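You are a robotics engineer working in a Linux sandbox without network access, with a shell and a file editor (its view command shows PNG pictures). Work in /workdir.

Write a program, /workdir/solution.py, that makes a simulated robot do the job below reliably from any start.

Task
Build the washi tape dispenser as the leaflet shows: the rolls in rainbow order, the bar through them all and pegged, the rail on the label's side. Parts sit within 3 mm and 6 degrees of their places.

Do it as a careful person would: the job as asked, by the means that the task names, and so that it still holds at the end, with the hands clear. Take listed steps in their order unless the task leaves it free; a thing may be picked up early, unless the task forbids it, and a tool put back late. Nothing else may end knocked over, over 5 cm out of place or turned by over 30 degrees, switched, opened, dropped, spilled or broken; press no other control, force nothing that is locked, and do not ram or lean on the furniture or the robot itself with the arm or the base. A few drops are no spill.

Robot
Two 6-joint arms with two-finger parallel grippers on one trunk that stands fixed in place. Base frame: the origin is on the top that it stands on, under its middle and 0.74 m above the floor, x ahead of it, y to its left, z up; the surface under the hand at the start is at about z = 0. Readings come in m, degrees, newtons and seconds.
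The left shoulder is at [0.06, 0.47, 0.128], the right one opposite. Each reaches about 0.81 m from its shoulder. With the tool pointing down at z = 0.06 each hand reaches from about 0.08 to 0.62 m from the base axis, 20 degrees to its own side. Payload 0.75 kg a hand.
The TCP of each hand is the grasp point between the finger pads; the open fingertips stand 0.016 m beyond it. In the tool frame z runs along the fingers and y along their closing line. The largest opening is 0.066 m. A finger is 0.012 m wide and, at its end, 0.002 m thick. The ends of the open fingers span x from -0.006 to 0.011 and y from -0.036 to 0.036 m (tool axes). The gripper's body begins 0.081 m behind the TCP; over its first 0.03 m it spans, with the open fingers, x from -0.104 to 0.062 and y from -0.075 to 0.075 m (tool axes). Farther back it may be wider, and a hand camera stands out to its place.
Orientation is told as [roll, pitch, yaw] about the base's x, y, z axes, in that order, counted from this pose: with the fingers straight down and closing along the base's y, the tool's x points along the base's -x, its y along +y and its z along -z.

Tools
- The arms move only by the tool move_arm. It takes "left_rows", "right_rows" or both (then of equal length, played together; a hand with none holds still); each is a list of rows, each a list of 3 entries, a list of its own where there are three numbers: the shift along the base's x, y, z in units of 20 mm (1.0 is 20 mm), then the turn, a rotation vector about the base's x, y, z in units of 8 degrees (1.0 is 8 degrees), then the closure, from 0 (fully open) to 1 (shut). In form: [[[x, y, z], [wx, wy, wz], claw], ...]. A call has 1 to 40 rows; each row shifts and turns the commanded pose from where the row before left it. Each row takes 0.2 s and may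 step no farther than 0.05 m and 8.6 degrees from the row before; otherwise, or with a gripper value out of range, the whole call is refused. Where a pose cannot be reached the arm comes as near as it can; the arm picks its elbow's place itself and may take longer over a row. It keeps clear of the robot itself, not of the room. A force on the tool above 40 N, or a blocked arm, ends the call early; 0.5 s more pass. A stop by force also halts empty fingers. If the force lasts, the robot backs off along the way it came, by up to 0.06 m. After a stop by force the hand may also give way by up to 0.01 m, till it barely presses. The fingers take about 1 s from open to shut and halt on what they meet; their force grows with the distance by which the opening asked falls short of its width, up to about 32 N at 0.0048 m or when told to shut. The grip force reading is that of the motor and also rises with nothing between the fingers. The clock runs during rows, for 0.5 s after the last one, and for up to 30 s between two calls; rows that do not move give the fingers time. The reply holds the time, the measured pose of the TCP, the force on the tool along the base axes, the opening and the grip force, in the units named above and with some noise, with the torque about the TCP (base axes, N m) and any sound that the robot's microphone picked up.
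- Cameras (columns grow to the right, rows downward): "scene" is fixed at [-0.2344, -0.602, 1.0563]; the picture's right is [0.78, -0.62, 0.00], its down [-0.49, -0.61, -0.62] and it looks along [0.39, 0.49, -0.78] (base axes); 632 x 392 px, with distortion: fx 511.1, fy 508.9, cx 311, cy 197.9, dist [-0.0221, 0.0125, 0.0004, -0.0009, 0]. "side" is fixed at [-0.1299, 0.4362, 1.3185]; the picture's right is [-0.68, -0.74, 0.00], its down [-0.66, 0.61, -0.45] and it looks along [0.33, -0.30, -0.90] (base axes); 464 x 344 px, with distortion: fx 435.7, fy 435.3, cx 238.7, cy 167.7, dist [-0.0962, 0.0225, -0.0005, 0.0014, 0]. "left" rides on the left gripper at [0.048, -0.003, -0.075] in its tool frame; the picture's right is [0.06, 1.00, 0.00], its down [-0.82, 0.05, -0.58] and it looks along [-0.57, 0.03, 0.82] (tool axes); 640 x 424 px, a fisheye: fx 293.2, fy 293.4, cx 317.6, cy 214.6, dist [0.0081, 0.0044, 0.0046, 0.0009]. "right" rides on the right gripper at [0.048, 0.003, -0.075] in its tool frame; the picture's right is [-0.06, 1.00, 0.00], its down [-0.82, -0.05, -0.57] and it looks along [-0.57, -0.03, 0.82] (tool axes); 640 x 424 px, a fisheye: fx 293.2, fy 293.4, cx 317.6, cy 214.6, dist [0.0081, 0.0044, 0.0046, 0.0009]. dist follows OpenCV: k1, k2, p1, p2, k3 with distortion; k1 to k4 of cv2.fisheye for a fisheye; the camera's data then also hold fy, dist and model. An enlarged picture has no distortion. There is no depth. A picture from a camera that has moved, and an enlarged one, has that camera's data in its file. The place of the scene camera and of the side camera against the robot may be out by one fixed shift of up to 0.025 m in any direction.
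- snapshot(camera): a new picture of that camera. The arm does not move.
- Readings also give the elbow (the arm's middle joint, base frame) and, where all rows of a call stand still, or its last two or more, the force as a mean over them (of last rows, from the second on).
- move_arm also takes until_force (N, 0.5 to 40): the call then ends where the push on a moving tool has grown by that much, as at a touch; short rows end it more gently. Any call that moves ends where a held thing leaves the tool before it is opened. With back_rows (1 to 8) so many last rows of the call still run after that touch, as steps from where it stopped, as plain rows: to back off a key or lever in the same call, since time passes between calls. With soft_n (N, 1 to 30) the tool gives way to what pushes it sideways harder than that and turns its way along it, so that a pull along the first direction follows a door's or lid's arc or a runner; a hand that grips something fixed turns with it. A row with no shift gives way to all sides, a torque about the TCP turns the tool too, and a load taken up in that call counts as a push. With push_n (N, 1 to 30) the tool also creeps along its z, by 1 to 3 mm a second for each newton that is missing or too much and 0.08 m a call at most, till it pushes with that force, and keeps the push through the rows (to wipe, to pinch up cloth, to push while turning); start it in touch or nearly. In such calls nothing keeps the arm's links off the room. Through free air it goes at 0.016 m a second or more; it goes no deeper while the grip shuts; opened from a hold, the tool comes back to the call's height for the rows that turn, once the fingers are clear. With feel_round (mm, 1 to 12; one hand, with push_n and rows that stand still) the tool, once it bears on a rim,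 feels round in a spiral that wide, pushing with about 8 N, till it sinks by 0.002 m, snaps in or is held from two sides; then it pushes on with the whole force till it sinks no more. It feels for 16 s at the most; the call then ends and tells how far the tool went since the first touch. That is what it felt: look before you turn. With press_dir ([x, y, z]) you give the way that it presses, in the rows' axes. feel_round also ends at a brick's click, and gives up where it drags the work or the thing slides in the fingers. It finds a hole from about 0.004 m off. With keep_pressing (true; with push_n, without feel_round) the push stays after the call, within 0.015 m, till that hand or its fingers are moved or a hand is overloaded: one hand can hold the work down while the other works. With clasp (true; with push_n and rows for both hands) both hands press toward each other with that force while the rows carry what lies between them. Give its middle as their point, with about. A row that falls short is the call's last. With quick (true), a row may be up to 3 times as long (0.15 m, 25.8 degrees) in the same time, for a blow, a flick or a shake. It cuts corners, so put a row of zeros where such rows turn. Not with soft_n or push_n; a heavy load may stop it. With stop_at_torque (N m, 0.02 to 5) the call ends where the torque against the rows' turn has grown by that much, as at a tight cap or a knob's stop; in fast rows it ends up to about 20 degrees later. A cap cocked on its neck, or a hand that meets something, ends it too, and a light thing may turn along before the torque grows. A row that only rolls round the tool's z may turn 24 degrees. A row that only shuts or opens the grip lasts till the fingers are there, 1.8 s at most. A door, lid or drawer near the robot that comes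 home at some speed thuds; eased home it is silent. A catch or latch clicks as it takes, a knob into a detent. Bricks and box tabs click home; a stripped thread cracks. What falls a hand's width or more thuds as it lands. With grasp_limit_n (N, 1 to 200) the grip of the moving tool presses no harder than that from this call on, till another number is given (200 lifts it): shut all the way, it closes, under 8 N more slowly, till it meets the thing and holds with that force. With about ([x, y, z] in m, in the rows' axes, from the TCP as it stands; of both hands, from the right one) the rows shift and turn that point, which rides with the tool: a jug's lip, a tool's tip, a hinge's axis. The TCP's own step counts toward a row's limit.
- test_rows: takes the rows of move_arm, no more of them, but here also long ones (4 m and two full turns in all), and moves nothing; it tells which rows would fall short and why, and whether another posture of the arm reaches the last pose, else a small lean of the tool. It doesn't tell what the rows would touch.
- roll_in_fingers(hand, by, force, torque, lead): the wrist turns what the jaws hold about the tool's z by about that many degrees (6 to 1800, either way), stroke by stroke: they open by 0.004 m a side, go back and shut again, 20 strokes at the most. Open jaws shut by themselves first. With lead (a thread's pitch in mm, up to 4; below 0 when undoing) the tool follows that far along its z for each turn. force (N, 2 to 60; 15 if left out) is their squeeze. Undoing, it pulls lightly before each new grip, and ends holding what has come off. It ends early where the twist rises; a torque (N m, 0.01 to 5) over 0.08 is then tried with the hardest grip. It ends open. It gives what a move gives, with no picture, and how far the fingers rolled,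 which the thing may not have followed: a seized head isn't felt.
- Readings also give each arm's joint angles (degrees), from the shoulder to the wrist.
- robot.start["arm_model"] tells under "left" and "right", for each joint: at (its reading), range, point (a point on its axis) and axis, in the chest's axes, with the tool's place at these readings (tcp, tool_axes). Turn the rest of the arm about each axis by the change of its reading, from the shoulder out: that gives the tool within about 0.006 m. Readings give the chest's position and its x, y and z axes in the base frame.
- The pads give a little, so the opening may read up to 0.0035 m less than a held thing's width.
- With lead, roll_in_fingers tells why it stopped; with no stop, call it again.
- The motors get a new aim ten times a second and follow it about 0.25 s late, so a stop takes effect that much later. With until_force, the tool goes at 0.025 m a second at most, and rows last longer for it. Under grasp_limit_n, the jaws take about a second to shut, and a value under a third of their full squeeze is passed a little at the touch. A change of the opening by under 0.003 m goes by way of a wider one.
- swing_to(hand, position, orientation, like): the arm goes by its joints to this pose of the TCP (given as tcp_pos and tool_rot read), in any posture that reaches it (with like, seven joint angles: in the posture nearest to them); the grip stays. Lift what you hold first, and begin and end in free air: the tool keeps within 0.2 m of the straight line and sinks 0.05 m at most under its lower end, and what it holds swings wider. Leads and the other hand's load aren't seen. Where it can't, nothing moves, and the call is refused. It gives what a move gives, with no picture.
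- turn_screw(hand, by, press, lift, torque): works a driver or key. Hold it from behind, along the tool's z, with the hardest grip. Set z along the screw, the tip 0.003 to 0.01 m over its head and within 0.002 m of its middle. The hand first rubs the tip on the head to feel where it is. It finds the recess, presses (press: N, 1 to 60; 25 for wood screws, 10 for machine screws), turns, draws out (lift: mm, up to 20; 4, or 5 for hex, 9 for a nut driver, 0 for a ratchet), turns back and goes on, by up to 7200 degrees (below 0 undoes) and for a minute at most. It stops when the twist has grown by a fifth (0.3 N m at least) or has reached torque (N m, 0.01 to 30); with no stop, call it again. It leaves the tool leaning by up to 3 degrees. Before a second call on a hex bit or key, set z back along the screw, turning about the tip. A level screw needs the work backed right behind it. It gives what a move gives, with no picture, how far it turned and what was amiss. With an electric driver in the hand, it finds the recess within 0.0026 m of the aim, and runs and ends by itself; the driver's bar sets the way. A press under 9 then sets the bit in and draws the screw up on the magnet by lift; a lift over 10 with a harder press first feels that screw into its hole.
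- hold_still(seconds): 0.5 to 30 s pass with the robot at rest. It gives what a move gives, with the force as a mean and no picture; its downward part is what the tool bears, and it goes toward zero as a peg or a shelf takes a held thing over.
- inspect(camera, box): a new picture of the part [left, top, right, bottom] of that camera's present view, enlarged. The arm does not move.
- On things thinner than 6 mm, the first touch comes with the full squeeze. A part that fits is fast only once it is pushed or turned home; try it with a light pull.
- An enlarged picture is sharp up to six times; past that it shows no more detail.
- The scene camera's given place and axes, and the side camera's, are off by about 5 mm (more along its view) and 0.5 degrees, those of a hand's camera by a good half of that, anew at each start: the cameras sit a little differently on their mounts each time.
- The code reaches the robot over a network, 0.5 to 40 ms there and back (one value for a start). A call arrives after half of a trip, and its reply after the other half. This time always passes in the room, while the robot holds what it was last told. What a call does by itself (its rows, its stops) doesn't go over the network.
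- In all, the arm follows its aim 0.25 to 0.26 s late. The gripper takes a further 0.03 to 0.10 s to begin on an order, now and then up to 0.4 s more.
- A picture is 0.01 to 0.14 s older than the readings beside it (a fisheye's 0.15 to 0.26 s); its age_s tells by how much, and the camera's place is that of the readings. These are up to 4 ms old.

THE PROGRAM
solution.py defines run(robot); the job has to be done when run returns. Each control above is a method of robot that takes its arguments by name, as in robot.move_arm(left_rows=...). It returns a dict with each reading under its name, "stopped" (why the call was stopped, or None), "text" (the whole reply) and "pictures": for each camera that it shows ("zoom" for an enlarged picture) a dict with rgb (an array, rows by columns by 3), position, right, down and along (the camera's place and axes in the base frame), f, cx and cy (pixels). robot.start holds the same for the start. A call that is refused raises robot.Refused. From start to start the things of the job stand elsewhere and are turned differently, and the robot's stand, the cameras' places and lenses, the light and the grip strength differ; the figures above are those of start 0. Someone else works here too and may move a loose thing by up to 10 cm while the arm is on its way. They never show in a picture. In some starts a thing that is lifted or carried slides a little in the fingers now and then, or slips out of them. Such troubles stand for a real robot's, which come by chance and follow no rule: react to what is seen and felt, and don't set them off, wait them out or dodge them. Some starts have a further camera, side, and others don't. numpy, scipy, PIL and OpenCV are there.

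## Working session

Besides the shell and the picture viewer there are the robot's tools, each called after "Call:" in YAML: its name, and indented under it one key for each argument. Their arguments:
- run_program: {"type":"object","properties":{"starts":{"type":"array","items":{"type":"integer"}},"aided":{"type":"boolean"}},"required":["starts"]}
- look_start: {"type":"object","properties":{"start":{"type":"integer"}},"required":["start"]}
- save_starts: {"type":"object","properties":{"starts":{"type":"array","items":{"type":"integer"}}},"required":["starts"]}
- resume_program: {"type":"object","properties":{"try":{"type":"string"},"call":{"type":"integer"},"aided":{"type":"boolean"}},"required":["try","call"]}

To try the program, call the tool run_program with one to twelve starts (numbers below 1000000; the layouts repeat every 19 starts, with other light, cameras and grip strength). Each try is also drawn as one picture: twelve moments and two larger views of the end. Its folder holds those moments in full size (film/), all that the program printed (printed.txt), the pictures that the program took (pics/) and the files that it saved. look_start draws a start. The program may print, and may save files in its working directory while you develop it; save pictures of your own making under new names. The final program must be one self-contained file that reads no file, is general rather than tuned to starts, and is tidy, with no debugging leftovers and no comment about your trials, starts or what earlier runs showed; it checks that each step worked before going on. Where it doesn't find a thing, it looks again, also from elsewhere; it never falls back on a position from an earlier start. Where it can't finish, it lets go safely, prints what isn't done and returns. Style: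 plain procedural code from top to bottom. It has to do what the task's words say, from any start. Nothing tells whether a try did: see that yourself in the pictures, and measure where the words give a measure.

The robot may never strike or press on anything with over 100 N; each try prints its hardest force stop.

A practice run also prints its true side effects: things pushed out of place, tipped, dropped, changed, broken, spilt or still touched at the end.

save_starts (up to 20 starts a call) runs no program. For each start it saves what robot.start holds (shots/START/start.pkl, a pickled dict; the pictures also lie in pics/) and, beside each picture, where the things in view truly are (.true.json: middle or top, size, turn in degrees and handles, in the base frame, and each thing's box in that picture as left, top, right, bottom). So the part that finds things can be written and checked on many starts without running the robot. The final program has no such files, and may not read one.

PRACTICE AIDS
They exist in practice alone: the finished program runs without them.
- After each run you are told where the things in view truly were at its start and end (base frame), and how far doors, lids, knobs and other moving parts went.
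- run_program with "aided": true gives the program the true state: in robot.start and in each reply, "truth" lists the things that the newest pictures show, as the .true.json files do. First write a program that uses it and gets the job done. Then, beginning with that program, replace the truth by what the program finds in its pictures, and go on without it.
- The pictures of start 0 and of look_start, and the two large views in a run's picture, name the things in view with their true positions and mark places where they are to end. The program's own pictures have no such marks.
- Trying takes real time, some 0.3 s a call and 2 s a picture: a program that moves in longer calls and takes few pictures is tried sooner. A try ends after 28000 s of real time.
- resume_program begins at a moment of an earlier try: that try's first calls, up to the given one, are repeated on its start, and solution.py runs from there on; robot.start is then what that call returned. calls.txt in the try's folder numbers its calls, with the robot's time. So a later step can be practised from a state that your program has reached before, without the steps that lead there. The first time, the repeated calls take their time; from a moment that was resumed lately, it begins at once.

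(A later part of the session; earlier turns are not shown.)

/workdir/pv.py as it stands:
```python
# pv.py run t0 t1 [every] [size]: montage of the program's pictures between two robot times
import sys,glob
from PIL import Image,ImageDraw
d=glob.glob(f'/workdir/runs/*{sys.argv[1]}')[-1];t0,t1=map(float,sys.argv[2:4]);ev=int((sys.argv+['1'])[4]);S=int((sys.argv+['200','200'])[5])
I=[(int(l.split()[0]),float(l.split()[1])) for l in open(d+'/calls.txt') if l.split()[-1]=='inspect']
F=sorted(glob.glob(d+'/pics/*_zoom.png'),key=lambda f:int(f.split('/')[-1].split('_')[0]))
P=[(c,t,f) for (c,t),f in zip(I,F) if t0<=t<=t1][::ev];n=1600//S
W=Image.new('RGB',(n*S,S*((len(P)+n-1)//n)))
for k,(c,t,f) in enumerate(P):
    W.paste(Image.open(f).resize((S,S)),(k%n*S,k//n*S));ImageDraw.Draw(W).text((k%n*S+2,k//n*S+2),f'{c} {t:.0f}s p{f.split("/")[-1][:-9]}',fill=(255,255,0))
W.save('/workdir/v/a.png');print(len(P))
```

Call:
run_program:
  starts: [361,363,364,365,366,372,373,374,375,376,378,379]

```text
start 361: the program ran to its end; ended at 658 s after 512 calls; force stops 0; side effects: none; picture: runs/051_start361/film.png
truly, at the start (base frame, m): dispenser base middle [0.404, -0.126, 0.015], turned 51.0 degrees; dotted tape roll middle [0.163, 0.112, 0.029], turned 154.0 degrees; dotted tape roll middle [0.228, 0.248, 0.029], turned 154.0 degrees; dotted tape roll middle [0.119, 0.022, 0.029], turned 154.0 degrees; dotted tape roll middle [0.184, 0.157, 0.029], turned 154.0 degrees; dotted tape roll middle [0.141, 0.067, 0.029], turned 154.0 degrees; dotted tape roll middle [0.206, 0.203, 0.029], turned 154.0 degrees; end cheek middle [0.386, 0.324, 0.035], turned -87.0 degrees; lock peg middle [0.612, 0.285, 0.006], turned -123.0 degrees; end cheek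 middle [0.389, 0.269, 0.035], turned -87.0 degrees; lock peg middle [0.4, 0.477, 0.006], turned -46.0 degrees; spindle bar middle [0.128, -0.146, 0.018], turned -94.0 degrees; notched rail middle [0.179, -0.149, 0.016], turned -94.0 degrees; parts holder middle [0.39, 0.249, 0.011], turned -87.0 degrees; roll holder middle [0.173, 0.135, 0.007], turned -116.0 degrees; bar rest middle [0.153, -0.148, 0.007], turned -94.0 degrees
truly, at the end (base frame, m): dispenser base middle [0.402, -0.084, 0.015], turned 61.0 degrees; dotted tape roll middle [0.377, -0.126, 0.033], turned -29.0 degrees; dotted tape roll middle [0.228, 0.248, 0.029], turned 154.0 degrees; dotted tape roll middle [0.119, 0.022, 0.029], turned 154.0 degrees; dotted tape roll middle [0.184, 0.157, 0.029], turned 154.0 degrees; dotted tape roll middle [0.141, 0.067, 0.029], turned 154.0 degrees; dotted tape roll middle [0.206, 0.203, 0.029], turned 154.0 degrees; end cheek middle [0.37, -0.142, 0.037], turned 61.0 degrees; lock peg middle [0.612, 0.285, 0.006], turned -123.0 degrees; end cheek middle [0.434, -0.027, 0.037], turned 61.0 degrees; lock peg middle [0.4, 0.477, 0.006], turned -46.0 degrees; spindle bar middle [0.128, -0.146, 0.018], turned -94.0 degrees; notched rail middle [0.179, -0.149, 0.016], turned -94.0 degrees; parts holder middle [0.39, 0.249, 0.011], turned -87.0 degrees; bar rest middle [0.153, -0.148, 0.007], turned -94.0 degrees; roll holder middle [0.173, 0.135, 0.007], turned -116.0 degrees
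the orange roll is not to be seen
the orange roll is not to be seen
the orange roll is not to be seen
the orange roll is not to be seen
the orange roll is not to be seen
the orange roll is not to be seen
the orange roll is not to be seen
the orange roll is not to be seen
Not in place: orange roll, yellow roll, green roll, blue roll, violet roll, bar, first peg, second peg, rail

start 363: the program ran to its end; ended at 1119 s after 842 calls; force stops 0; side effects: none; picture: runs/051_start363/film.png
truly, at the start (base frame, m): dispenser base middle [0.139, 0.013, 0.015], turned 105.0 degrees; dotted tape roll middle [0.227, 0.277, 0.029], turned 168.0 degrees; dotted tape roll middle [0.259, 0.424, 0.029], turned 168.0 degrees; dotted tape roll middle [0.205, 0.179, 0.029], turned 168.0 degrees; dotted tape roll middle [0.237, 0.326, 0.029], turned 168.0 degrees; dotted tape roll middle [0.216, 0.228, 0.029], turned 168.0 degrees; dotted tape roll middle [0.248, 0.375, 0.029], turned 168.0 degrees; end cheek middle [0.358, 0.368, 0.035], turned -81.0 degrees; lock peg middle [0.467, 0.084, 0.006], turned -78.0 degrees; end cheek middle [0.366, 0.314, 0.035], turned -81.0 degrees; lock peg middle [0.483, 0.111, 0.006], turned -16.0 degrees; spindle bar middle [0.339, -0.162, 0.018], turned -84.0 degrees; notched rail middle [0.391, -0.157, 0.016], turned -84.0 degrees; parts holder middle [0.37, 0.294, 0.011], turned -81.0 degrees; bar rest middle [0.365, -0.159, 0.007], turned -84.0 degrees; roll holder middle [0.231, 0.302, 0.007], turned -102.0 degrees
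truly, at the end (base frame, m): dispenser base middle [0.139, 0.013, 0.015], turned 105.0 degrees; dotted tape roll middle [0.15, -0.033, 0.033], turned 15.0 degrees; dotted tape roll middle [0.147, -0.014, 0.033], turned -165.0 degrees; dotted tape roll middle [0.142, 0.004, 0.033], turned -165.0 degrees; dotted tape roll middle [0.137, 0.023, 0.033], turned 15.0 degrees; dotted tape roll middle [0.132, 0.042, 0.033], turned -166.0 degrees; dotted tape roll middle [0.127, 0.06, 0.033], turned -165.0 degrees; end cheek middle [0.155, -0.051, 0.037], turned 105.0 degrees; lock peg middle [0.158, -0.063, 0.041], turned 116.0 degrees; end cheek middle [0.122, 0.077, 0.037], turned 105.0 degrees; lock peg middle [0.12, 0.09, 0.041], turned 133.0 degrees; spindle bar middle [0.139, 0.013, 0.038], turned -76.0 degrees; notched rail middle [0.16, 0.02, 0.063], turned -75.0 degrees; roll holder middle [0.231, 0.302, 0.007], turned -103.0 degrees; parts holder middle [0.37, 0.294, 0.011], turned -81.0 degrees; bar rest middle [0.363, -0.16, 0.007], turned -84.0 degrees
The dispenser is built.

start 364: the program ran to its end; ended at 897 s after 682 calls; force stops 0; side effects: none; picture: runs/051_start364/film.png
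truly, at the start (base frame, m): dispenser base middle [0.195, -0.084, 0.015], turned -152.0 degrees; dotted tape roll middle [0.245, 0.141, 0.029], turned 176.0 degrees; dotted tape roll middle [0.256, 0.291, 0.029], turned 176.0 degrees; dotted tape roll middle [0.237, 0.041, 0.029], turned 176.0 degrees; dotted tape roll middle [0.248, 0.191, 0.029], turned 176.0 degrees; dotted tape roll middle [0.241, 0.091, 0.029], turned 176.0 degrees; dotted tape roll middle [0.252, 0.241, 0.029], turned 176.0 degrees; end cheek middle [0.388, 0.256, 0.035], turned -84.0 degrees; lock peg middle [0.464, -0.025, 0.006], turned -118.0 degrees; end cheek middle [0.394, 0.201, 0.035], turned -84.0 degrees; lock peg middle [0.376, -0.11, 0.006], turned -7.0 degrees; spindle bar middle [0.344, -0.365, 0.018], turned -70.0 degrees; notched rail middle [0.393, -0.348, 0.016], turned -70.0 degrees; parts holder middle [0.396, 0.181, 0.011], turned -84.0 degrees; roll holder middle [0.245, 0.166, 0.007], turned -94.0 degrees; bar rest middle [0.369, -0.356, 0.007], turned -70.0 degrees
truly, at the end (base frame, m): dispenser base middle [0.194, -0.083, 0.015], turned -153.0 degrees; dotted tape roll middle [0.237, -0.06, 0.033], turned -63.0 degrees; dotted tape roll middle [0.219, -0.068, 0.033], turned -63.0 degrees; dotted tape roll middle [0.203, -0.077, 0.033], turned -63.0 degrees; dotted tape roll middle [0.187, -0.088, 0.033], turned 117.0 degrees; dotted tape roll middle [0.17, -0.097, 0.033], turned 117.0 degrees; dotted tape roll middle [0.152, -0.104, 0.033], turned -63.0 degrees; end cheek middle [0.136, -0.113, 0.037], turned -153.0 degrees; lock peg middle [0.263, -0.045, 0.041], turned -142.0 degrees; end cheek middle [0.253, -0.052, 0.037], turned -153.0 degrees;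 lock peg middle [0.125, -0.12, 0.041], turned 42.0 degrees; spindle bar middle [0.194, -0.082, 0.038], turned 28.0 degrees; notched rail middle [0.184, -0.062, 0.063], turned -153.0 degrees; bar rest middle [0.367, -0.357, 0.007], turned -71.0 degrees; roll holder middle [0.247, 0.166, 0.007], turned -94.0 degrees; parts holder middle [0.395, 0.182, 0.011], turned -84.0 degrees
The dispenser is built.

start 365: the program ran to its end; ended at 1211 s after 900 calls; force stops 0; side effects: none; picture: runs/051_start365/film.png
truly, at the start (base frame, m): dispenser base middle [0.313, -0.224, 0.015], turned -164.0 degrees; dotted tape roll middle [0.178, 0.131, 0.029], turned -166.0 degrees; dotted tape roll middle [0.142, 0.277, 0.029], turned -166.0 degrees; dotted tape roll middle [0.203, 0.034, 0.029], turned -166.0 degrees; dotted tape roll middle [0.166, 0.18, 0.029], turned -166.0 degrees; dotted tape roll middle [0.19, 0.083, 0.029], turned -166.0 degrees; dotted tape roll middle [0.154, 0.228, 0.029], turned -166.0 degrees; end cheek middle [0.291, 0.043, 0.035], turned -86.0 degrees; lock peg middle [0.133, 0.013, 0.006], turned -31.0 degrees; end cheek middle [0.295, -0.012, 0.035], turned -86.0 degrees; lock peg middle [0.152, -0.105, 0.006], turned 71.0 degrees; spindle bar middle [0.213, -0.453, 0.018], turned -58.0 degrees; notched rail middle [0.257, -0.426, 0.016], turned -58.0 degrees; parts holder middle [0.296, -0.031, 0.011], turned -86.0 degrees; roll holder middle [0.171, 0.155, 0.007], turned -76.0 degrees; leaflet middle [0.587, -0.157, 0.133], turned -85.0 degrees
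truly, at the end (base frame, m): dispenser base middle [0.326, -0.216, 0.015], turned -165.0 degrees; dotted tape roll middle [0.372, -0.205, 0.033], turned 105.0 degrees; dotted tape roll middle [0.353, -0.208, 0.033], turned 105.0 degrees; dotted tape roll middle [0.335, -0.215, 0.033], turned 105.0 degrees; dotted tape roll middle [0.317, -0.22, 0.033], turned 105.0 degrees; dotted tape roll middle [0.298, -0.225, 0.033], turned 105.0 degrees; dotted tape roll middle [0.279, -0.228, 0.033], turned -75.0 degrees; end cheek middle [0.39, -0.199, 0.037], turned -165.0 degrees; lock peg middle [0.249, -0.239, 0.041], turned -151.0 degrees; end cheek middle [0.263, -0.234, 0.037], turned -165.0 degrees; lock peg middle [0.403, -0.197, 0.041], turned 30.0 degrees; spindle bar middle [0.326, -0.218, 0.038], turned -165.0 degrees; notched rail middle [0.32, -0.196, 0.063], turned -165.0 degrees; bar rest middle [0.235, -0.44, 0.007], turned -58.0 degrees; roll holder middle [0.174, 0.156, 0.007], turned -76.0 degrees
the base is not where it was
The dispenser is built.

start 366: the program ran to its end; ended at 994 s after 766 calls; force stops 0; side effects: none; picture: runs/051_start366/film.png
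truly, at the start (base frame, m): dispenser base middle [0.226, 0.024, 0.015], turned -160.0 degrees; dotted tape roll middle [0.189, 0.239, 0.029], turned -179.0 degrees; dotted tape roll middle [0.185, 0.388, 0.029], turned -179.0 degrees; dotted tape roll middle [0.191, 0.139, 0.029], turned -179.0 degrees; dotted tape roll middle [0.188, 0.289, 0.029], turned -179.0 degrees; dotted tape roll middle [0.19, 0.189, 0.029], turned -179.0 degrees; dotted tape roll middle [0.186, 0.339, 0.029], turned -179.0 degrees; end cheek middle [0.391, 0.241, 0.035], turned -81.0 degrees; lock peg middle [0.344, -0.065, 0.006], turned -73.0 degrees; end cheek middle [0.4, 0.187, 0.035], turned -81.0 degrees; lock peg middle [0.287, 0.423, 0.006], turned 41.0 degrees; spindle bar middle [0.106, -0.198, 0.018], turned -116.0 degrees; notched rail middle [0.153, -0.221, 0.016], turned -116.0 degrees; parts holder middle [0.403, 0.167, 0.011], turned -81.0 degrees; leaflet middle [0.593, 0.096, 0.133], turned -96.0 degrees; roll holder middle [0.187, 0.264, 0.007], turned -89.0 degrees
truly, at the end (base frame, m): dispenser base middle [0.216, 0.025, 0.015], turned -152.0 degrees; dotted tape roll middle [0.259, 0.047, 0.033], turned 118.0 degrees; dotted tape roll middle [0.241, 0.037, 0.033], turned 118.0 degrees; dotted tape roll middle [0.224, 0.029, 0.033], turned 118.0 degrees; dotted tape roll middle [0.208, 0.019, 0.033], turned 118.0 degrees; dotted tape roll middle [0.19, 0.012, 0.033], turned -62.0 degrees; dotted tape roll middle [0.173, 0.003, 0.033], turned -62.0 degrees; end cheek middle [0.157, -0.006, 0.037], turned -152.0 degrees; lock peg middle [0.146, -0.011, 0.041], turned -139.0 degrees; end cheek middle [0.274, 0.056, 0.037], turned -152.0 degrees; lock peg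 middle [0.285, 0.062, 0.041], turned -124.0 degrees; spindle bar middle [0.215, 0.025, 0.038], turned -153.0 degrees; notched rail middle [0.206, 0.044, 0.063], turned 28.0 degrees; roll holder middle [0.188, 0.264, 0.007], turned -89.0 degrees; bar rest middle [0.13, -0.209, 0.007], turned -116.0 degrees; parts holder middle [0.403, 0.171, 0.011], turned -80.0 degrees
The dispenser is built.

start 372: the program ran to its end; ended at 1144 s after 836 calls; force stops 0; side effects: none; picture: runs/051_start372/film.png
truly, at the start (base frame, m): dispenser base middle [0.418, -0.256, 0.015], turned -69.0 degrees; dotted tape roll middle [0.154, 0.188, 0.029], turned 165.0 degrees; dotted tape roll middle [0.192, 0.333, 0.029], turned 165.0 degrees; dotted tape roll middle [0.129, 0.091, 0.029], turned 165.0 degrees; dotted tape roll middle [0.167, 0.236, 0.029], turned 165.0 degrees; dotted tape roll middle [0.142, 0.139, 0.029], turned 165.0 degrees; dotted tape roll middle [0.179, 0.285, 0.029], turned 165.0 degrees; end cheek middle [0.359, 0.368, 0.035], turned -89.0 degrees; lock peg middle [0.438, 0.004, 0.006], turned -115.0 degrees; end cheek middle [0.36, 0.313, 0.035], turned -89.0 degrees; lock peg middle [0.425, 0.117, 0.006], turned 175.0 degrees; spindle bar middle [0.15, -0.175, 0.018], turned -85.0 degrees; notched rail middle [0.201, -0.171, 0.016], turned -85.0 degrees; parts holder middle [0.361, 0.293, 0.011], turned -89.0 degrees; bar rest middle [0.175, -0.173, 0.007], turned -85.0 degrees; roll holder middle [0.16, 0.212, 0.007], turned -105.0 degrees
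truly, at the end (base frame, m): dispenser base middle [0.419, -0.256, 0.015], turned -70.0 degrees; dotted tape roll middle [0.404, -0.211, 0.033], turned 20.0 degrees; dotted tape roll middle [0.41, -0.229, 0.033], turned 20.0 degrees; dotted tape roll middle [0.417, -0.247, 0.033], turned -160.0 degrees; dotted tape roll middle [0.422, -0.265, 0.033], turned -160.0 degrees; dotted tape roll middle [0.43, -0.283, 0.033], turned -160.0 degrees; dotted tape roll middle [0.435, -0.301, 0.033], turned -160.0 degrees; end cheek middle [0.397, -0.194, 0.037], turned -70.0 degrees; lock peg middle [0.393, -0.182, 0.041], turned -59.0 degrees; end cheek middle [0.442, -0.318, 0.037], turned -70.0 degrees; lock peg middle [0.448, -0.329, 0.041], turned -59.0 degrees; spindle bar middle [0.42, -0.256, 0.038], turned -70.0 degrees; notched rail middle [0.399, -0.263, 0.063], turned 110.0 degrees; parts holder middle [0.361, 0.293, 0.011], turned -89.0 degrees; roll holder middle [0.16, 0.212, 0.007], turned -104.0 degrees; bar rest middle [0.175, -0.173, 0.007], turned -85.0 degrees
The dispenser is built.

start 373: the program ran to its end; ended at 1168 s after 860 calls; force stops 0; side effects: none; picture: runs/051_start373/film.png
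truly, at the start (base frame, m): dispenser base middle [0.23, -0.048, 0.015], turned -8.0 degrees; dotted tape roll middle [0.225, 0.16, 0.029], turned -178.0 degrees; dotted tape roll middle [0.22, 0.31, 0.029], turned -178.0 degrees; dotted tape roll middle [0.228, 0.06, 0.029], turned -178.0 degrees; dotted tape roll middle [0.223, 0.21, 0.029], turned -178.0 degrees; dotted tape roll middle [0.227, 0.11, 0.029], turned -178.0 degrees; dotted tape roll middle [0.222, 0.26, 0.029], turned -178.0 degrees; end cheek middle [0.483, 0.204, 0.035], turned -94.0 degrees; lock peg middle [0.397, 0.187, 0.006], turned 4.0 degrees; end cheek middle [0.479, 0.149, 0.035], turned -94.0 degrees; lock peg middle [0.331, -0.317, 0.006], turned 94.0 degrees; spindle bar middle [0.237, -0.253, 0.018], turned -81.0 degrees; notched rail middle [0.288, -0.245, 0.016], turned -81.0 degrees; roll holder middle [0.223, 0.185, 0.007], turned -88.0 degrees; parts holder middle [0.478, 0.129, 0.011], turned -94.0 degrees; leaflet middle [0.525, -0.235, 0.133], turned -91.0 degrees
truly, at the end (base frame, m): dispenser base middle [0.226, -0.084, 0.015], turned 17.0 degrees; dotted tape roll middle [0.18, -0.097, 0.033], turned -73.0 degrees; dotted tape roll middle [0.199, -0.091, 0.033], turned -73.0 degrees; dotted tape roll middle [0.216, -0.086, 0.033], turned -73.0 degrees; dotted tape roll middle [0.236, -0.081, 0.033], turned 106.0 degrees; dotted tape roll middle [0.254, -0.075, 0.033], turned -74.0 degrees; dotted tape roll middle [0.273, -0.071, 0.033], turned 107.0 degrees; end cheek middle [0.289, -0.065, 0.037], turned 17.0 degrees; lock peg middle [0.302, -0.06, 0.041], turned 28.0 degrees; end cheek middle [0.163, -0.103, 0.037], turned 17.0 degrees; lock peg middle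 [0.151, -0.107, 0.041], turned -153.0 degrees; spindle bar middle [0.227, -0.083, 0.038], turned -163.0 degrees; notched rail middle [0.233, -0.106, 0.063], turned 17.0 degrees; bar rest middle [0.261, -0.25, 0.007], turned -81.0 degrees; roll holder middle [0.224, 0.185, 0.007], turned -88.0 degrees; leaflet middle [0.525, -0.235, 0.133], turned -91.0 degrees
The dispenser is built.

start 374: the program ran to its end; ended at 963 s after 692 calls; force stops 0; side effects: none; picture: runs/051_start374/film.png
truly, at the start (base frame, m): dispenser base middle [0.208, -0.013, 0.015], turned 169.0 degrees; dotted tape roll middle [0.162, 0.201, 0.029], turned -163.0 degrees; dotted tape roll middle [0.118, 0.344, 0.029], turned -163.0 degrees; dotted tape roll middle [0.191, 0.105, 0.029], turned -163.0 degrees; dotted tape roll middle [0.148, 0.249, 0.029], turned -163.0 degrees; dotted tape roll middle [0.177, 0.153, 0.029], turned -163.0 degrees; dotted tape roll middle [0.133, 0.297, 0.029], turned -163.0 degrees; end cheek middle [0.372, 0.296, 0.035], turned -117.0 degrees; lock peg middle [0.317, 0.008, 0.006], turned 64.0 degrees; end cheek middle [0.347, 0.247, 0.035], turned -117.0 degrees; lock peg middle [0.225, -0.111, 0.006], turned 26.0 degrees; spindle bar middle [0.099, -0.301, 0.018], turned -55.0 degrees; notched rail middle [0.142, -0.271, 0.016], turned -55.0 degrees; leaflet middle [0.561, 0.018, 0.133], turned -81.0 degrees; parts holder middle [0.338, 0.229, 0.011], turned -117.0 degrees; roll holder middle [0.154, 0.225, 0.007], turned -73.0 degrees
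truly, at the end (base frame, m): dispenser base middle [0.198, 0.002, 0.015], turned 157.0 degrees; dotted tape roll middle [0.242, -0.017, 0.033], turned 67.0 degrees; dotted tape roll middle [0.224, -0.01, 0.033], turned 67.0 degrees; dotted tape roll middle [0.207, -0.001, 0.033], turned -113.0 degrees; dotted tape roll middle [0.188, 0.005, 0.033], turned 67.0 degrees; dotted tape roll middle [0.172, 0.014, 0.033], turned -113.0 degrees; dotted tape roll middle [0.154, 0.021, 0.033], turned -113.0 degrees; end cheek middle [0.259, -0.024, 0.037], turned 157.0 degrees; lock peg middle [0.27, -0.029, 0.041], turned 169.0 degrees; end cheek middle [0.138, 0.028, 0.037], turned 157.0 degrees; lock peg middle [0.125, 0.034, 0.041], turned 166.0 degrees; spindle bar middle [0.197, 0.003, 0.038], turned 157.0 degrees; notched rail middle [0.207, 0.023, 0.063], turned 157.0 degrees; bar rest middle [0.119, -0.287, 0.007], turned -55.0 degrees; parts holder middle [0.339, 0.231, 0.011], turned -117.0 degrees; roll holder middle [0.154, 0.225, 0.007], turned -73.0 degrees
The dispenser is built.

start 375: the program ran to its end; ended at 1165 s after 828 calls; force stops 0; side effects: none; picture: runs/051_start375/film.png
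truly, at the start (base frame, m): dispenser base middle [0.391, -0.175, 0.015], turned 85.0 degrees; dotted tape roll middle [0.153, 0.174, 0.029], turned 165.0 degrees; dotted tape roll middle [0.19, 0.32, 0.029], turned 165.0 degrees; dotted tape roll middle [0.127, 0.078, 0.029], turned 165.0 degrees; dotted tape roll middle [0.165, 0.223, 0.029], turned 165.0 degrees; dotted tape roll middle [0.14, 0.126, 0.029], turned 165.0 degrees; dotted tape roll middle [0.178, 0.271, 0.029], turned 165.0 degrees; end cheek middle [0.35, 0.252, 0.035], turned -60.0 degrees; lock peg middle [0.493, 0.276, 0.006], turned 177.0 degrees; end cheek middle [0.378, 0.205, 0.035], turned -60.0 degrees; lock peg middle [0.284, 0.504, 0.006], turned 62.0 degrees; spindle bar middle [0.15, -0.164, 0.018], turned -91.0 degrees; notched rail middle [0.202, -0.164, 0.016], turned -91.0 degrees; parts holder middle [0.388, 0.187, 0.011], turned -60.0 degrees; bar rest middle [0.176, -0.164, 0.007], turned -91.0 degrees; roll holder middle [0.158, 0.199, 0.007], turned -105.0 degrees
truly, at the end (base frame, m): dispenser base middle [0.393, -0.174, 0.015], turned 85.0 degrees; dotted tape roll middle [0.39, -0.222, 0.033], turned 175.0 degrees; dotted tape roll middle [0.391, -0.203, 0.033], turned 175.0 degrees; dotted tape roll middle [0.391, -0.184, 0.033], turned -5.0 degrees; dotted tape roll middle [0.393, -0.164, 0.033], turned 176.0 degrees; dotted tape roll middle [0.395, -0.145, 0.033], turned 176.0 degrees; dotted tape roll middle [0.396, -0.126, 0.033], turned 176.0 degrees; end cheek middle [0.399, -0.108, 0.037], turned 85.0 degrees; lock peg middle [0.386, -0.254, 0.041], turned -84.0 degrees; end cheek middle [0.387, -0.239, 0.037], turned 85.0 degrees; lock peg middle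 [0.398, -0.096, 0.041], turned -82.0 degrees; spindle bar middle [0.393, -0.175, 0.038], turned -95.0 degrees; notched rail middle [0.416, -0.176, 0.063], turned -95.0 degrees; roll holder middle [0.16, 0.198, 0.007], turned -105.0 degrees; parts holder middle [0.387, 0.189, 0.011], turned -60.0 degrees; bar rest middle [0.176, -0.164, 0.007], turned -91.0 degrees
the second cheek is not where it was
The dispenser is built.

start 376: the program ran to its end; ended at 1271 s after 931 calls; force stops 0; side effects: none; picture: runs/051_start376/film.png
truly, at the start (base frame, m): dispenser base middle [0.341, -0.254, 0.015], turned -119.0 degrees; dotted tape roll middle [0.241, 0.1, 0.029], turned -172.0 degrees; dotted tape roll middle [0.221, 0.249, 0.029], turned -172.0 degrees; dotted tape roll middle [0.254, 0.001, 0.029], turned -172.0 degrees; dotted tape roll middle [0.234, 0.15, 0.029], turned -172.0 degrees; dotted tape roll middle [0.248, 0.051, 0.029], turned -172.0 degrees; dotted tape roll middle [0.227, 0.199, 0.029], turned -172.0 degrees; end cheek middle [0.411, 0.182, 0.035], turned -76.0 degrees; lock peg middle [0.113, 0.1, 0.006], turned 112.0 degrees; end cheek middle [0.424, 0.129, 0.035], turned -76.0 degrees; lock peg middle [0.346, 0.219, 0.006], turned -4.0 degrees; spindle bar middle [0.057, -0.286, 0.018], turned -114.0 degrees; notched rail middle [0.105, -0.307, 0.016], turned -114.0 degrees; parts holder middle [0.429, 0.109, 0.011], turned -76.0 degrees; roll holder middle [0.236, 0.125, 0.007], turned -82.0 degrees; leaflet middle [0.587, -0.24, 0.133], turned -91.0 degrees
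truly, at the end (base frame, m): dispenser base middle [0.351, -0.223, 0.015], turned -110.0 degrees; dotted tape roll middle [0.368, -0.179, 0.033], turned 160.0 degrees; dotted tape roll middle [0.36, -0.196, 0.033], turned 160.0 degrees; dotted tape roll middle [0.354, -0.214, 0.033], turned 159.0 degrees; dotted tape roll middle [0.348, -0.233, 0.033], turned 160.0 degrees; dotted tape roll middle [0.34, -0.25, 0.033], turned 160.0 degrees; dotted tape roll middle [0.333, -0.267, 0.033], turned -20.0 degrees; end cheek middle [0.374, -0.162, 0.037], turned -111.0 degrees; lock peg middle [0.324, -0.299, 0.041], turned -99.0 degrees; end cheek middle [0.328, -0.285, 0.037], turned -110.0 degrees; lock peg middle [0.379, -0.15, 0.041], turned 86.0 degrees; spindle bar middle [0.351, -0.224, 0.038], turned 70.0 degrees; notched rail middle [0.331, -0.215, 0.063], turned 70.0 degrees; bar rest middle [0.081, -0.297, 0.007], turned -114.0 degrees; roll holder middle [0.237, 0.125, 0.007], turned -82.0 degrees; leaflet middle [0.587, -0.24, 0.133], turned -91.0 degrees
the bar is not where it was
the base is not where it was
the second peg is not where it was
The dispenser is built.

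start 378: the program ran to its end; ended at 982 s after 716 calls; force stops 0; side effects: none; picture: runs/051_start378/film.png
truly, at the start (base frame, m): dispenser base middle [0.188, -0.088, 0.015], turned -158.0 degrees; dotted tape roll middle [0.281, 0.199, 0.029], turned 158.0 degrees; dotted tape roll middle [0.338, 0.338, 0.029], turned 158.0 degrees; dotted tape roll middle [0.243, 0.107, 0.029], turned 158.0 degrees; dotted tape roll middle [0.3, 0.245, 0.029], turned 158.0 degrees; dotted tape roll middle [0.262, 0.153, 0.029], turned 158.0 degrees; dotted tape roll middle [0.319, 0.292, 0.029], turned 158.0 degrees; end cheek middle [0.517, 0.263, 0.035], turned -121.0 degrees; lock peg middle [0.038, 0.253, 0.006], turned 47.0 degrees; end cheek middle [0.489, 0.216, 0.035], turned -121.0 degrees; lock peg middle [0.269, 0.01, 0.006], turned 47.0 degrees; spindle bar middle [0.171, -0.266, 0.018], turned -109.0 degrees; notched rail middle [0.22, -0.284, 0.016], turned -109.0 degrees; roll holder middle [0.29, 0.223, 0.007], turned -112.0 degrees; parts holder middle [0.479, 0.199, 0.011], turned -121.0 degrees; bar rest middle [0.196, -0.275, 0.007], turned -109.0 degrees
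truly, at the end (base frame, m): dispenser base middle [0.187, -0.088, 0.015], turned -158.0 degrees; dotted tape roll middle [0.231, -0.069, 0.033], turned -67.0 degrees; dotted tape roll middle [0.214, -0.076, 0.033], turned -68.0 degrees; dotted tape roll middle [0.197, -0.085, 0.033], turned 112.0 degrees; dotted tape roll middle [0.179, -0.091, 0.033], turned -67.0 degrees; dotted tape roll middle [0.161, -0.098, 0.033], turned -67.0 degrees; dotted tape roll middle [0.143, -0.107, 0.033], turned 112.0 degrees; end cheek middle [0.126, -0.113, 0.037], turned -157.0 degrees; lock peg middle [0.115, -0.118, 0.041], turned -145.0 degrees; end cheek middle [0.248, -0.063, 0.037], turned -158.0 degrees; lock peg middle [0.261, -0.059, 0.041], turned 34.0 degrees; spindle bar middle [0.188, -0.088, 0.038], turned 22.0 degrees; notched rail middle [0.178, -0.068, 0.063], turned 22.0 degrees; bar rest middle [0.195, -0.275, 0.007], turned -109.0 degrees; roll holder middle [0.29, 0.223, 0.007], turned -112.0 degrees; parts holder middle [0.479, 0.199, 0.011], turned -121.0 degrees
The dispenser is built.

start 379: the program ran to its end; ended at 1076 s after 776 calls; force stops 0; side effects: none; picture: runs/051_start379/film.png
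truly, at the start (base frame, m): dispenser base middle [0.322, -0.129, 0.015], turned -90.0 degrees; dotted tape roll middle [0.257, 0.12, 0.029], turned 177.0 degrees; dotted tape roll middle [0.265, 0.269, 0.029], turned 177.0 degrees; dotted tape roll middle [0.251, 0.02, 0.029], turned 177.0 degrees; dotted tape roll middle [0.26, 0.169, 0.029], turned 177.0 degrees; dotted tape roll middle [0.254, 0.07, 0.029], turned 177.0 degrees; dotted tape roll middle [0.262, 0.219, 0.029], turned 177.0 degrees; end cheek middle [0.382, 0.213, 0.035], turned -95.0 degrees; lock peg middle [0.378, 0.0, 0.006], turned 21.0 degrees; end cheek middle [0.378, 0.159, 0.035], turned -95.0 degrees; lock peg middle [0.139, 0.088, 0.006], turned 16.0 degrees; spindle bar middle [0.118, -0.247, 0.018], turned -98.0 degrees; notched rail middle [0.17, -0.254, 0.016], turned -98.0 degrees; parts holder middle [0.376, 0.139, 0.011], turned -95.0 degrees; roll holder middle [0.257, 0.145, 0.007], turned -93.0 degrees; bar rest middle [0.144, -0.251, 0.007], turned -98.0 degrees
truly, at the end (base frame, m): dispenser base middle [0.324, -0.134, 0.015], turned -91.0 degrees; dotted tape roll middle [0.325, -0.085, 0.033], turned 179.0 degrees; dotted tape roll middle [0.325, -0.104, 0.033], turned -1.0 degrees; dotted tape roll middle [0.323, -0.124, 0.033], turned 180.0 degrees; dotted tape roll middle [0.323, -0.144, 0.033], turned 179.0 degrees; dotted tape roll middle [0.322, -0.163, 0.033], turned -1.0 degrees; dotted tape roll middle [0.322, -0.182, 0.033], turned 179.0 degrees; end cheek middle [0.323, -0.2, 0.037], turned -91.0 degrees; lock peg middle [0.325, -0.055, 0.041], turned 100.0 degrees; end cheek middle [0.325, -0.067, 0.037], turned -91.0 degrees; lock peg middle [0.322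, -0.213, 0.041], turned 99.0 degrees; spindle bar middle [0.324, -0.134, 0.038], turned -91.0 degrees; notched rail middle [0.302, -0.133, 0.063], turned -91.0 degrees; bar rest middle [0.143, -0.251, 0.007], turned -98.0 degrees; roll holder middle [0.259, 0.145, 0.007], turned -93.0 degrees; parts holder middle [0.376, 0.14, 0.011], turned -95.0 degrees
The dispenser is built.
```

```bash
cd /workdir; ./py pv.py 051_start361 0 400 3 200; cp v/a.png v/b.png; cat src/f_find.py | cut -c1-160
```

```text
32


# ---------------------------------------------------------------- following and finding things

def take_view(job, arm, half=0.55, middle=None):
    """An enlarged picture from a hand's camera; half is half its side, in tangents from its middle."""
    lens = arm.lens
    x, y = (0, -1) if middle is None else middle
    y = max(min(y, 0.86 - half), half - 0.88)
    rays = np.array([[[x - half, y], [x + half, y]]], float)
    K = np.array([[lens['f'], 0, lens['cx']], [0, lens['fy'], lens['cy']], [0, 0, 1]])
    ends = cv2.fisheye.distortPoints(rays, K, np.array(lens['dist'], float))[0]
    box = [ends[0, 0], ends[:, 1].mean() - 10, ends[1, 0], ends[:, 1].mean() + 10]
    reply = job.robot.inspect(camera=arm.side, box=[round(value) for value in box])
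    return make_view(job, arm, reply['pictures']['zoom'])


def recall(job, view):
    for arm, q in zip(job.arms, view.joints):
        set_joints(job, arm, q)


def is_good(fit):
    return fit is not None and fit.support > 0.55 and fit.colour > 0.22 + 1.4 * max(0.72 - fit.support, 0)


def is_sure(part, fits):
    """Whether some fit is beyond doubt. A peg needs a closer one, as its head looks much alike however it lies."""
    return any(is_good(fit) and fit.support > (0.77 if part.shape is PEG else 0.63) for fit in fits)


def slacks_of(job, thing):
    """How far a thing may have shifted unseen: as a rule, and at the worst."""
    for arm in job.arms:
        if thing.parent is arm.tool:
            return [grip_doubt(arm, thing, (0.4, 0.05, 0.4), (0.3, 0.8, 0.2)),
                    grip_doubt(arm, thing, (4, 0.3, 4), (2, 9, 2))]
    if thing.seated:
        return [0.1 * thing.play, thing.play]
    swing = np.degrees(4 / thing.shape.radius)
    if thing.parent is not None:
        return [spread(0.3, 0.1 * swing), spread(3, swing)]
    return [level_doubt(thing, (0.2, 0.2, 0.02), (0.02, 0.02, 0.12)),
            spread(5, swing) if thing.astray else level_doubt(thing, (5, 5, 0.1), (0.1, 0.1, swing))]


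def is_better(fit, best):
    """Whether a fit is to be preferred to an earlier one, which stays unless it is poor or strains the belief."""
    if best.strain > 20:
        return fit.evidence > best.evidence - 0.04 * best.length and fit.support > 0.62
    least = best.support + 0.03 if is_good(best) else 0.6
    return fit.evidence > best.evidence + 0.12 * best.length and fit.support > least


def draw_to_seat(job, thing):
    """Keeps the belief in a seated part within the play of its seat."""
    information = 0.1 * np.linalg.inv(thing.play)
    absorb(job, relative(job, thing, thing.parent)[1],
           Record(information=information, pull=information @ step_of(inverse(thing.T) @ thing.seat)))


def track(job, view, thing):
    """Corrects a thing's pose from a view if it fits well. Returns the fit, or None if the view can't tell."""
    T, H = relative(job, thing, view.arm.camera)
    if not in_frame(view, apply(T, thing.shape.points)).any():
        return None
    blockers, best, (usual, worst) = blockers_of(job, view, thing), None, slacks_of(job, thing)
    size = thing.shape.radius if thing.parent is None else min(thing.shape.radius, 32)
    for slack, farthest in [(usual, 80)] + [(usual, 12)] * thing.is_part + [(worst, 80)]:
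        fit = fit_edges(job, view, thing, T, H @ job.cov @ H.T + slack, blockers, farthest)
        if fit is None or fit.length < max(0.8 * size, 1.3 * np.median(thing.shape.high - thing.shape.low) - 4):
            break
        fit.slack = slack
        best = fit if best is None or is_better(fit, best) else best
        if best.strain < 20 and (is_good(best) and best.support > 0.85 or best.length < 1.5 * size):
            break
    if is_good(best):
        loosen(job, thing, best.slack)
        absorb(job, H, best, thing.rough)
        if thing.seated:
            draw_to_seat(job, thing)
        return best
    return best if best is not None and best.length > 2 * thing.shape.radius else None


def seat_camera(job, view):
    """Learns how a camera sits on its hand from the fingertips in its picture."""
    shape = make_shape([apply(T, finger.solids[0]) for finger, T in fingers_at(shift(), view.arm.width)], pitch=1)
    shape.edges = shape.edges[shape.edges[:, 2] > -25]
    T, H = relative(job, view.arm.tool, view.arm.camera)
    fit = fit_edges(job, view, Record(shape=shape, material='black', top_only=False), T, H @ job.cov @ H.T, [])
    if fit is not None and fit.support > 0.7:
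        absorb(job, H, fit)
        return True
    return False


def rival_fits(job, view, thing):
    """Fits of a thing as it is believed to lie and turned in each way that looks nearly the same."""
    T, H = relative(job, thing, view.arm.camera)
    cov, blockers = H @ job.cov @ H.T + spread(0.3, 0.2), blockers_of(job, view, thing)
    return [fit_edges(job, view, thing, T @ twin, adjoint(inverse(twin)) @ cov @ adjoint(inverse(twin)).T, blockers)
            for twin in [shift(), *thing.twins]]


def turn_over(job, thing, twin):
    """Renames a thing's axes without changing what is known of its pose."""
    A = adjoint(inverse(twin))
    thing.T = thing.T @ twin
    job.cov[thing.at] = A @ job.cov[thing.at]
    job.cov[:, thing.at] = job.cov[:, thing.at] @ A.T


def choose_twin(job, views, thing):
    """Settles which way round a nearly symmetric thing lies. Says whether that is sure."""
    votes = np.r_[8.0 * thing.top_only, np.zeros(len(thing.twins))]
    for view in views if thing.twins else []:
        recall(job, view)
        if is_good(track(job, view, thing)):
            fits = rival_fits(job, view, thing)
            if all(fits):
                votes += [fit.evidence for fit in fits]
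    turn_over(job, thing, [shift(), *thing.twins][np.argmax(votes)])
    return len(votes) < 3 or np.ptp(np.sort(votes)[-2:]) > 15


MAP_CELL, MAP_CORNER, MAP_SIZE = 1.5, np.array([-120.0, -690.0]), (534, 830)


def on_table(view, image, beyond):
    """An image of a view thrown onto the table top, as a map."""
    T = inverse(world(view.arm.camera)) @ shift(*MAP_CORNER)
    K = np.array([[view.f, 0, view.centre[0]], [0, view.f, view.centre[1]], [0, 0, 1]])
    warp = K @ T[:3, [0, 1, 3]] * [MAP_CELL, MAP_CELL, 1]
    flat = cv2.warpPerspective(image, warp, MAP_SIZE, flags=cv2.INTER_LINEAR | cv2.WARP_INVERSE_MAP, borderValue=beyond)
    depth = warp[2, 0] * np.arange(MAP_SIZE[0]) + warp[2, 1] * np.arange(MAP_SIZE[1])[:, None] + warp[2, 2]
    return np.where((depth > 0) & (depth < 600), flat, np.float32(beyond))


def covered_by(view, bodies, margin):
    """The pixels of a view that a list of (shape, pose in the room) covers."""
    mask, to_camera = np.zeros(view.rgb.shape[:2], np.uint8), inverse(world(view.arm.camera))
    for shape, T in bodies:
        for corners in shape.solids:
            points = apply(to_camera @ T, corners)
            front, back = points[points[:, 2] > 5], points[points[:, 2] <= 5, None]
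            if len(front):
                cuts = front + (back - front) * (front[:, 2:] - 5) / (front[:, 2:] - back[..., 2:])
                pixels = project(view, np.vstack([front, *cuts]))
                cv2.fillConvexPoly(mask, cv2.convexHull(pixels.round().astype(np.int32)), 1)
    return cv2.dilate(mask, np.ones((2 * margin + 1,) * 2)) > 0


def stencil(thing, T, eye):
    """A thing's shadow on the table from the eye, as a filter for the map: its area counts, a rim round it
    counts against. Also gives where the filter's corner lies."""
    solids = [apply(T, corners) for corners in thing.shape.solids]
    if thing.top_only:
        top = max(corners[:, 2].max() for corners in solids)
        solids = [corners[corners[:, 2] > top - 1] for corners in solids if corners[:, 2].max() > top - 1]
    holes = [apply(T, corners) for corners, normal in thing.shape.outlines
             if T[:3, :3] @ normal @ (eye - apply(T, corners[0])) > 0]
    shadows = [(eye + (corners - eye) * eye[2] / (eye[2] - corners[:, 2:]))[:, :2] for corners in solids + holes]
    rim = 3 + int(thing.shape.radius / 30)
    corner = np.vstack(shadows).min(0) - rim * MAP_CELL
    mask = np.zeros(((np.vstack(shadows).max(0) - corner) / MAP_CELL + rim + 2).astype(int)[::-1], np.float32)
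    for k, shadow in enumerate(shadows):
        cells = ((shadow - corner) / MAP_CELL).round().astype(np.int32)
        cv2.fillConvexPoly(mask, cv2.convexHull(cells), int(k < len(solids)))
    ring = cv2.dilate(mask, np.ones((2 * rim + 1,) * 2)) - cv2.dilate(mask, np.ones((3, 3)))
    return mask / mask.sum() - ring / ring.sum(), corner


def best_place(flat, box, thing, T, eye):
    """Slides a thing over a box (left, top, width, height) of a map. Returns the best score and that pose."""
    weights, corner = stencil(thing, T, eye)
    size = np.array(weights.shape[::-1])
    extra = np.maximum(size - box[2:], size // 4) + 2
    middle = box[:2] + (box[2:] - 1) / 2
    window = cv2.getRectSubPix(flat, tuple((box[2:] + 2 * extra).tolist()), tuple(middle.tolist()))
    _, score, _, at = cv2.minMaxLoc(cv2.matchTemplate(window, weights, cv2.TM_CCORR))
    moved = MAP_CORNER + MAP_CELL * (box[:2] - extra + at) - corner
    return score, shift(*moved * (1 - apply(T, thing.shape.middle)[2] / eye[2])) @ T


def guesses(job, view, thing):
    """Where a view has patches of the thing's colour and outline that no known thing accounts for."""
    mix_ups = [{thing.material}, {'brass', 'yellow'}, {'brass', 'orange'}]
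    own, others = likeness(job, view, thing.material), [each for each in found_things(job) if each is not thing]
    alike = [(each.shape, world(each)) for each in others if {each.material, thing.material} in mix_ups]
    for arm in job.arms:
        alike += fingers_at(world(arm.tool), arm.width) + [(PALM, world(arm.tool))] * (arm is not view.arm)
    hidden = covered_by(view, alike, 3) | covered_by(view, job.fixtures.values(), 20 if thing.top_only else 5)
    own = np.where(hidden, np.float32(0), own)
    hidden |= covered_by(view, [(each.shape, world(each)) for each in others], 0)
    flat, eye = on_table(view, np.maximum(own, np.float32(0.35) * hidden), 0.35), world(view.arm.camera)[:3, 3]
    patches = cv2.morphologyEx(np.uint8(flat > 0.55), cv2.MORPH_CLOSE, np.ones((5, 5)))
    _, _, boxes, middles = cv2.connectedComponentsWithStats(patches)
    least = 0.2 * np.prod(np.sort(thing.shape.high - thing.shape.low)[[0, 2]]) / MAP_CELL ** 2
    largest = [k for k in 1 + np.argsort(-boxes[1:, 4])[:4] if boxes[k, 4] > least]
    for k, rest, height in itertools.product(largest, thing.rests, (0, 36) if thing.astray else [0]):
        spot = MAP_CORNER + MAP_CELL * middles[k]
        spot += (eye[:2] - spot) * (height + apply(rest[0], thing.shape.middle)[2]) / eye[2]
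        tries = [best_place(flat, boxes[k, :4], thing, shift(*spot, height) @ turn(Z, yaw) @ rest[0], eye)
                 for yaw in np.arange(0, thing.yaws, np.clip(400 / thing.shape.radius, 4, 20))]
        score, T = max(tries, key=lambda each: each[0])
        if not height or clearance([(thing.shape, T)], obstacles(job, thing)) < 12:
            yield Record(score=score, T=T, view=view, rest=rest, outline=2 * thing.shape.radius)


def assume(job, views, thing, guess):
    """Enters a thing where a guess has it and fits it to all views. Returns how well they bear it out."""
    recall(job, guess.view)
    thing.astray = thing.astray and clearance([(thing.shape, guess.T)], obstacles(job, thing)) < 25
    height, tilt = np.maximum(guess.rest[1:], (15, 10)) if thing.astray else guess.rest[1:]
    put_frame(job, thing, None, guess.T)
    loosen(job, thing, level_doubt(thing, (0, 0, height), (tilt, tilt, 0)))
    T, H = relative(job, thing, guess.view.arm.camera)
    toward, ranging = unit(inverse(T)[:3, 3]), np.eye(6)
    ranging[:3, :3] = np.outer(toward, guess.T[2, :3]) / (toward @ guess.T[2, :3])
    cov = (ranging @ H @ job.cov @ H.T @ ranging.T
           + level_doubt(thing, (3, 3, 0), (0, 0, np.clip(500 / thing.shape.radius, 4, 20))))
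    fit = fit_edges(job, guess.view, thing, T, cov, blockers_of(job, guess.view, thing))
    if not is_good(fit) or fit.length < guess.outline or fit.colour < 0.45 or fit.contrast < 0.1:
        return 0
    loosen(job, thing, level_doubt(thing, (60, 60, 0), (0, 0, 20)))
    absorb(job, H, fit, thing.rough)
    evidence = fit.evidence
    for view in sorted(views, key=lambda view: (view.arm is not guess.view.arm,
                                                np.abs(np.subtract(view.joints, guess.view.joints)).sum())):
        recall(job, view)
        fit = track(job, view, thing) if view is not guess.view else None
        evidence += fit.evidence if fit else 0
    double = any(each.shape is thing.shape and gap(world(each), world(thing))[0] < 0.5 * thing.shape.radius
                 for each in found_things(job))
    return 0 if double else evidence


def odds_of(job, thing, guess):
    """How much a thing is to be expected there: near where it was last, or else upright in its holder."""
    near = thing if thing.astray else job.things.get(thing.home)
    away = gap(guess.T, world(near))[0] if near and (near.found or near.astray) else 0
    return (0.25 + 1 / (1 + (away / 220) ** 4)) * (1.25 if guess.rest is thing.rests[0] else 1 - 0.003 * guess.rest[2])


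def find(job, views, thing):
    """Looks for a thing in some views and enters it into the filter. True if it was found."""
    tries = []
    for view in views:
        recall(job, view)
        tries += [guess for guess in guesses(job, view, thing) if guess.score > 0.3]
    tries = sorted(tries, key=lambda guess: -guess.score * odds_of(job, thing, guess))
    tries = tries[:3 + (2 + thing.astray) * len(thing.rests)]
    if thing.astray:
        tries += [Record(T=T, view=view, rest=thing.rests[0], outline=min(2 * thing.shape.radius, 50))
                  for T in (world(thing), world(job.things['base']) @ thing.seat) for view in views]
    before = best = saved_belief(job)
    most = thing.shape.radius / 2
    for guess in tries:
        evidence = odds_of(job, thing, guess) * assume(job, views, thing, guess)
        if evidence > most:
            most, best = evidence, saved_belief(job)
        restore_belief(job, before)
    restore_belief(job, best)
    thing.found, thing.known = best is not before, False
    if thing.found:
        choose_twin(job, views, thing)
    take_reading(job, job.reading)
    return thing.found


def find_leaflet(job, views):
    """The leaflet stands where no view shows the table."""
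    table = 0
    for view in views:
        recall(job, view)
        table = np.maximum(table, on_table(view, cv2.blur(likeness(job, view, 'table'), (5, 5)), 0))
    leaflet, far_side = Record(shape=LEAFLET, top_only=False), np.array([320, 60, 214, 700])
    _, T = max((best_place(1 - table, far_side, leaflet, turn(Z, yaw), 1e6 * Z) for yaw in range(-126, -50, 4)),
               key=lambda each: each[0])
    job.fixtures['leaflet'] = (LEAFLET, T)
    take_reading(job, job.reading)
```

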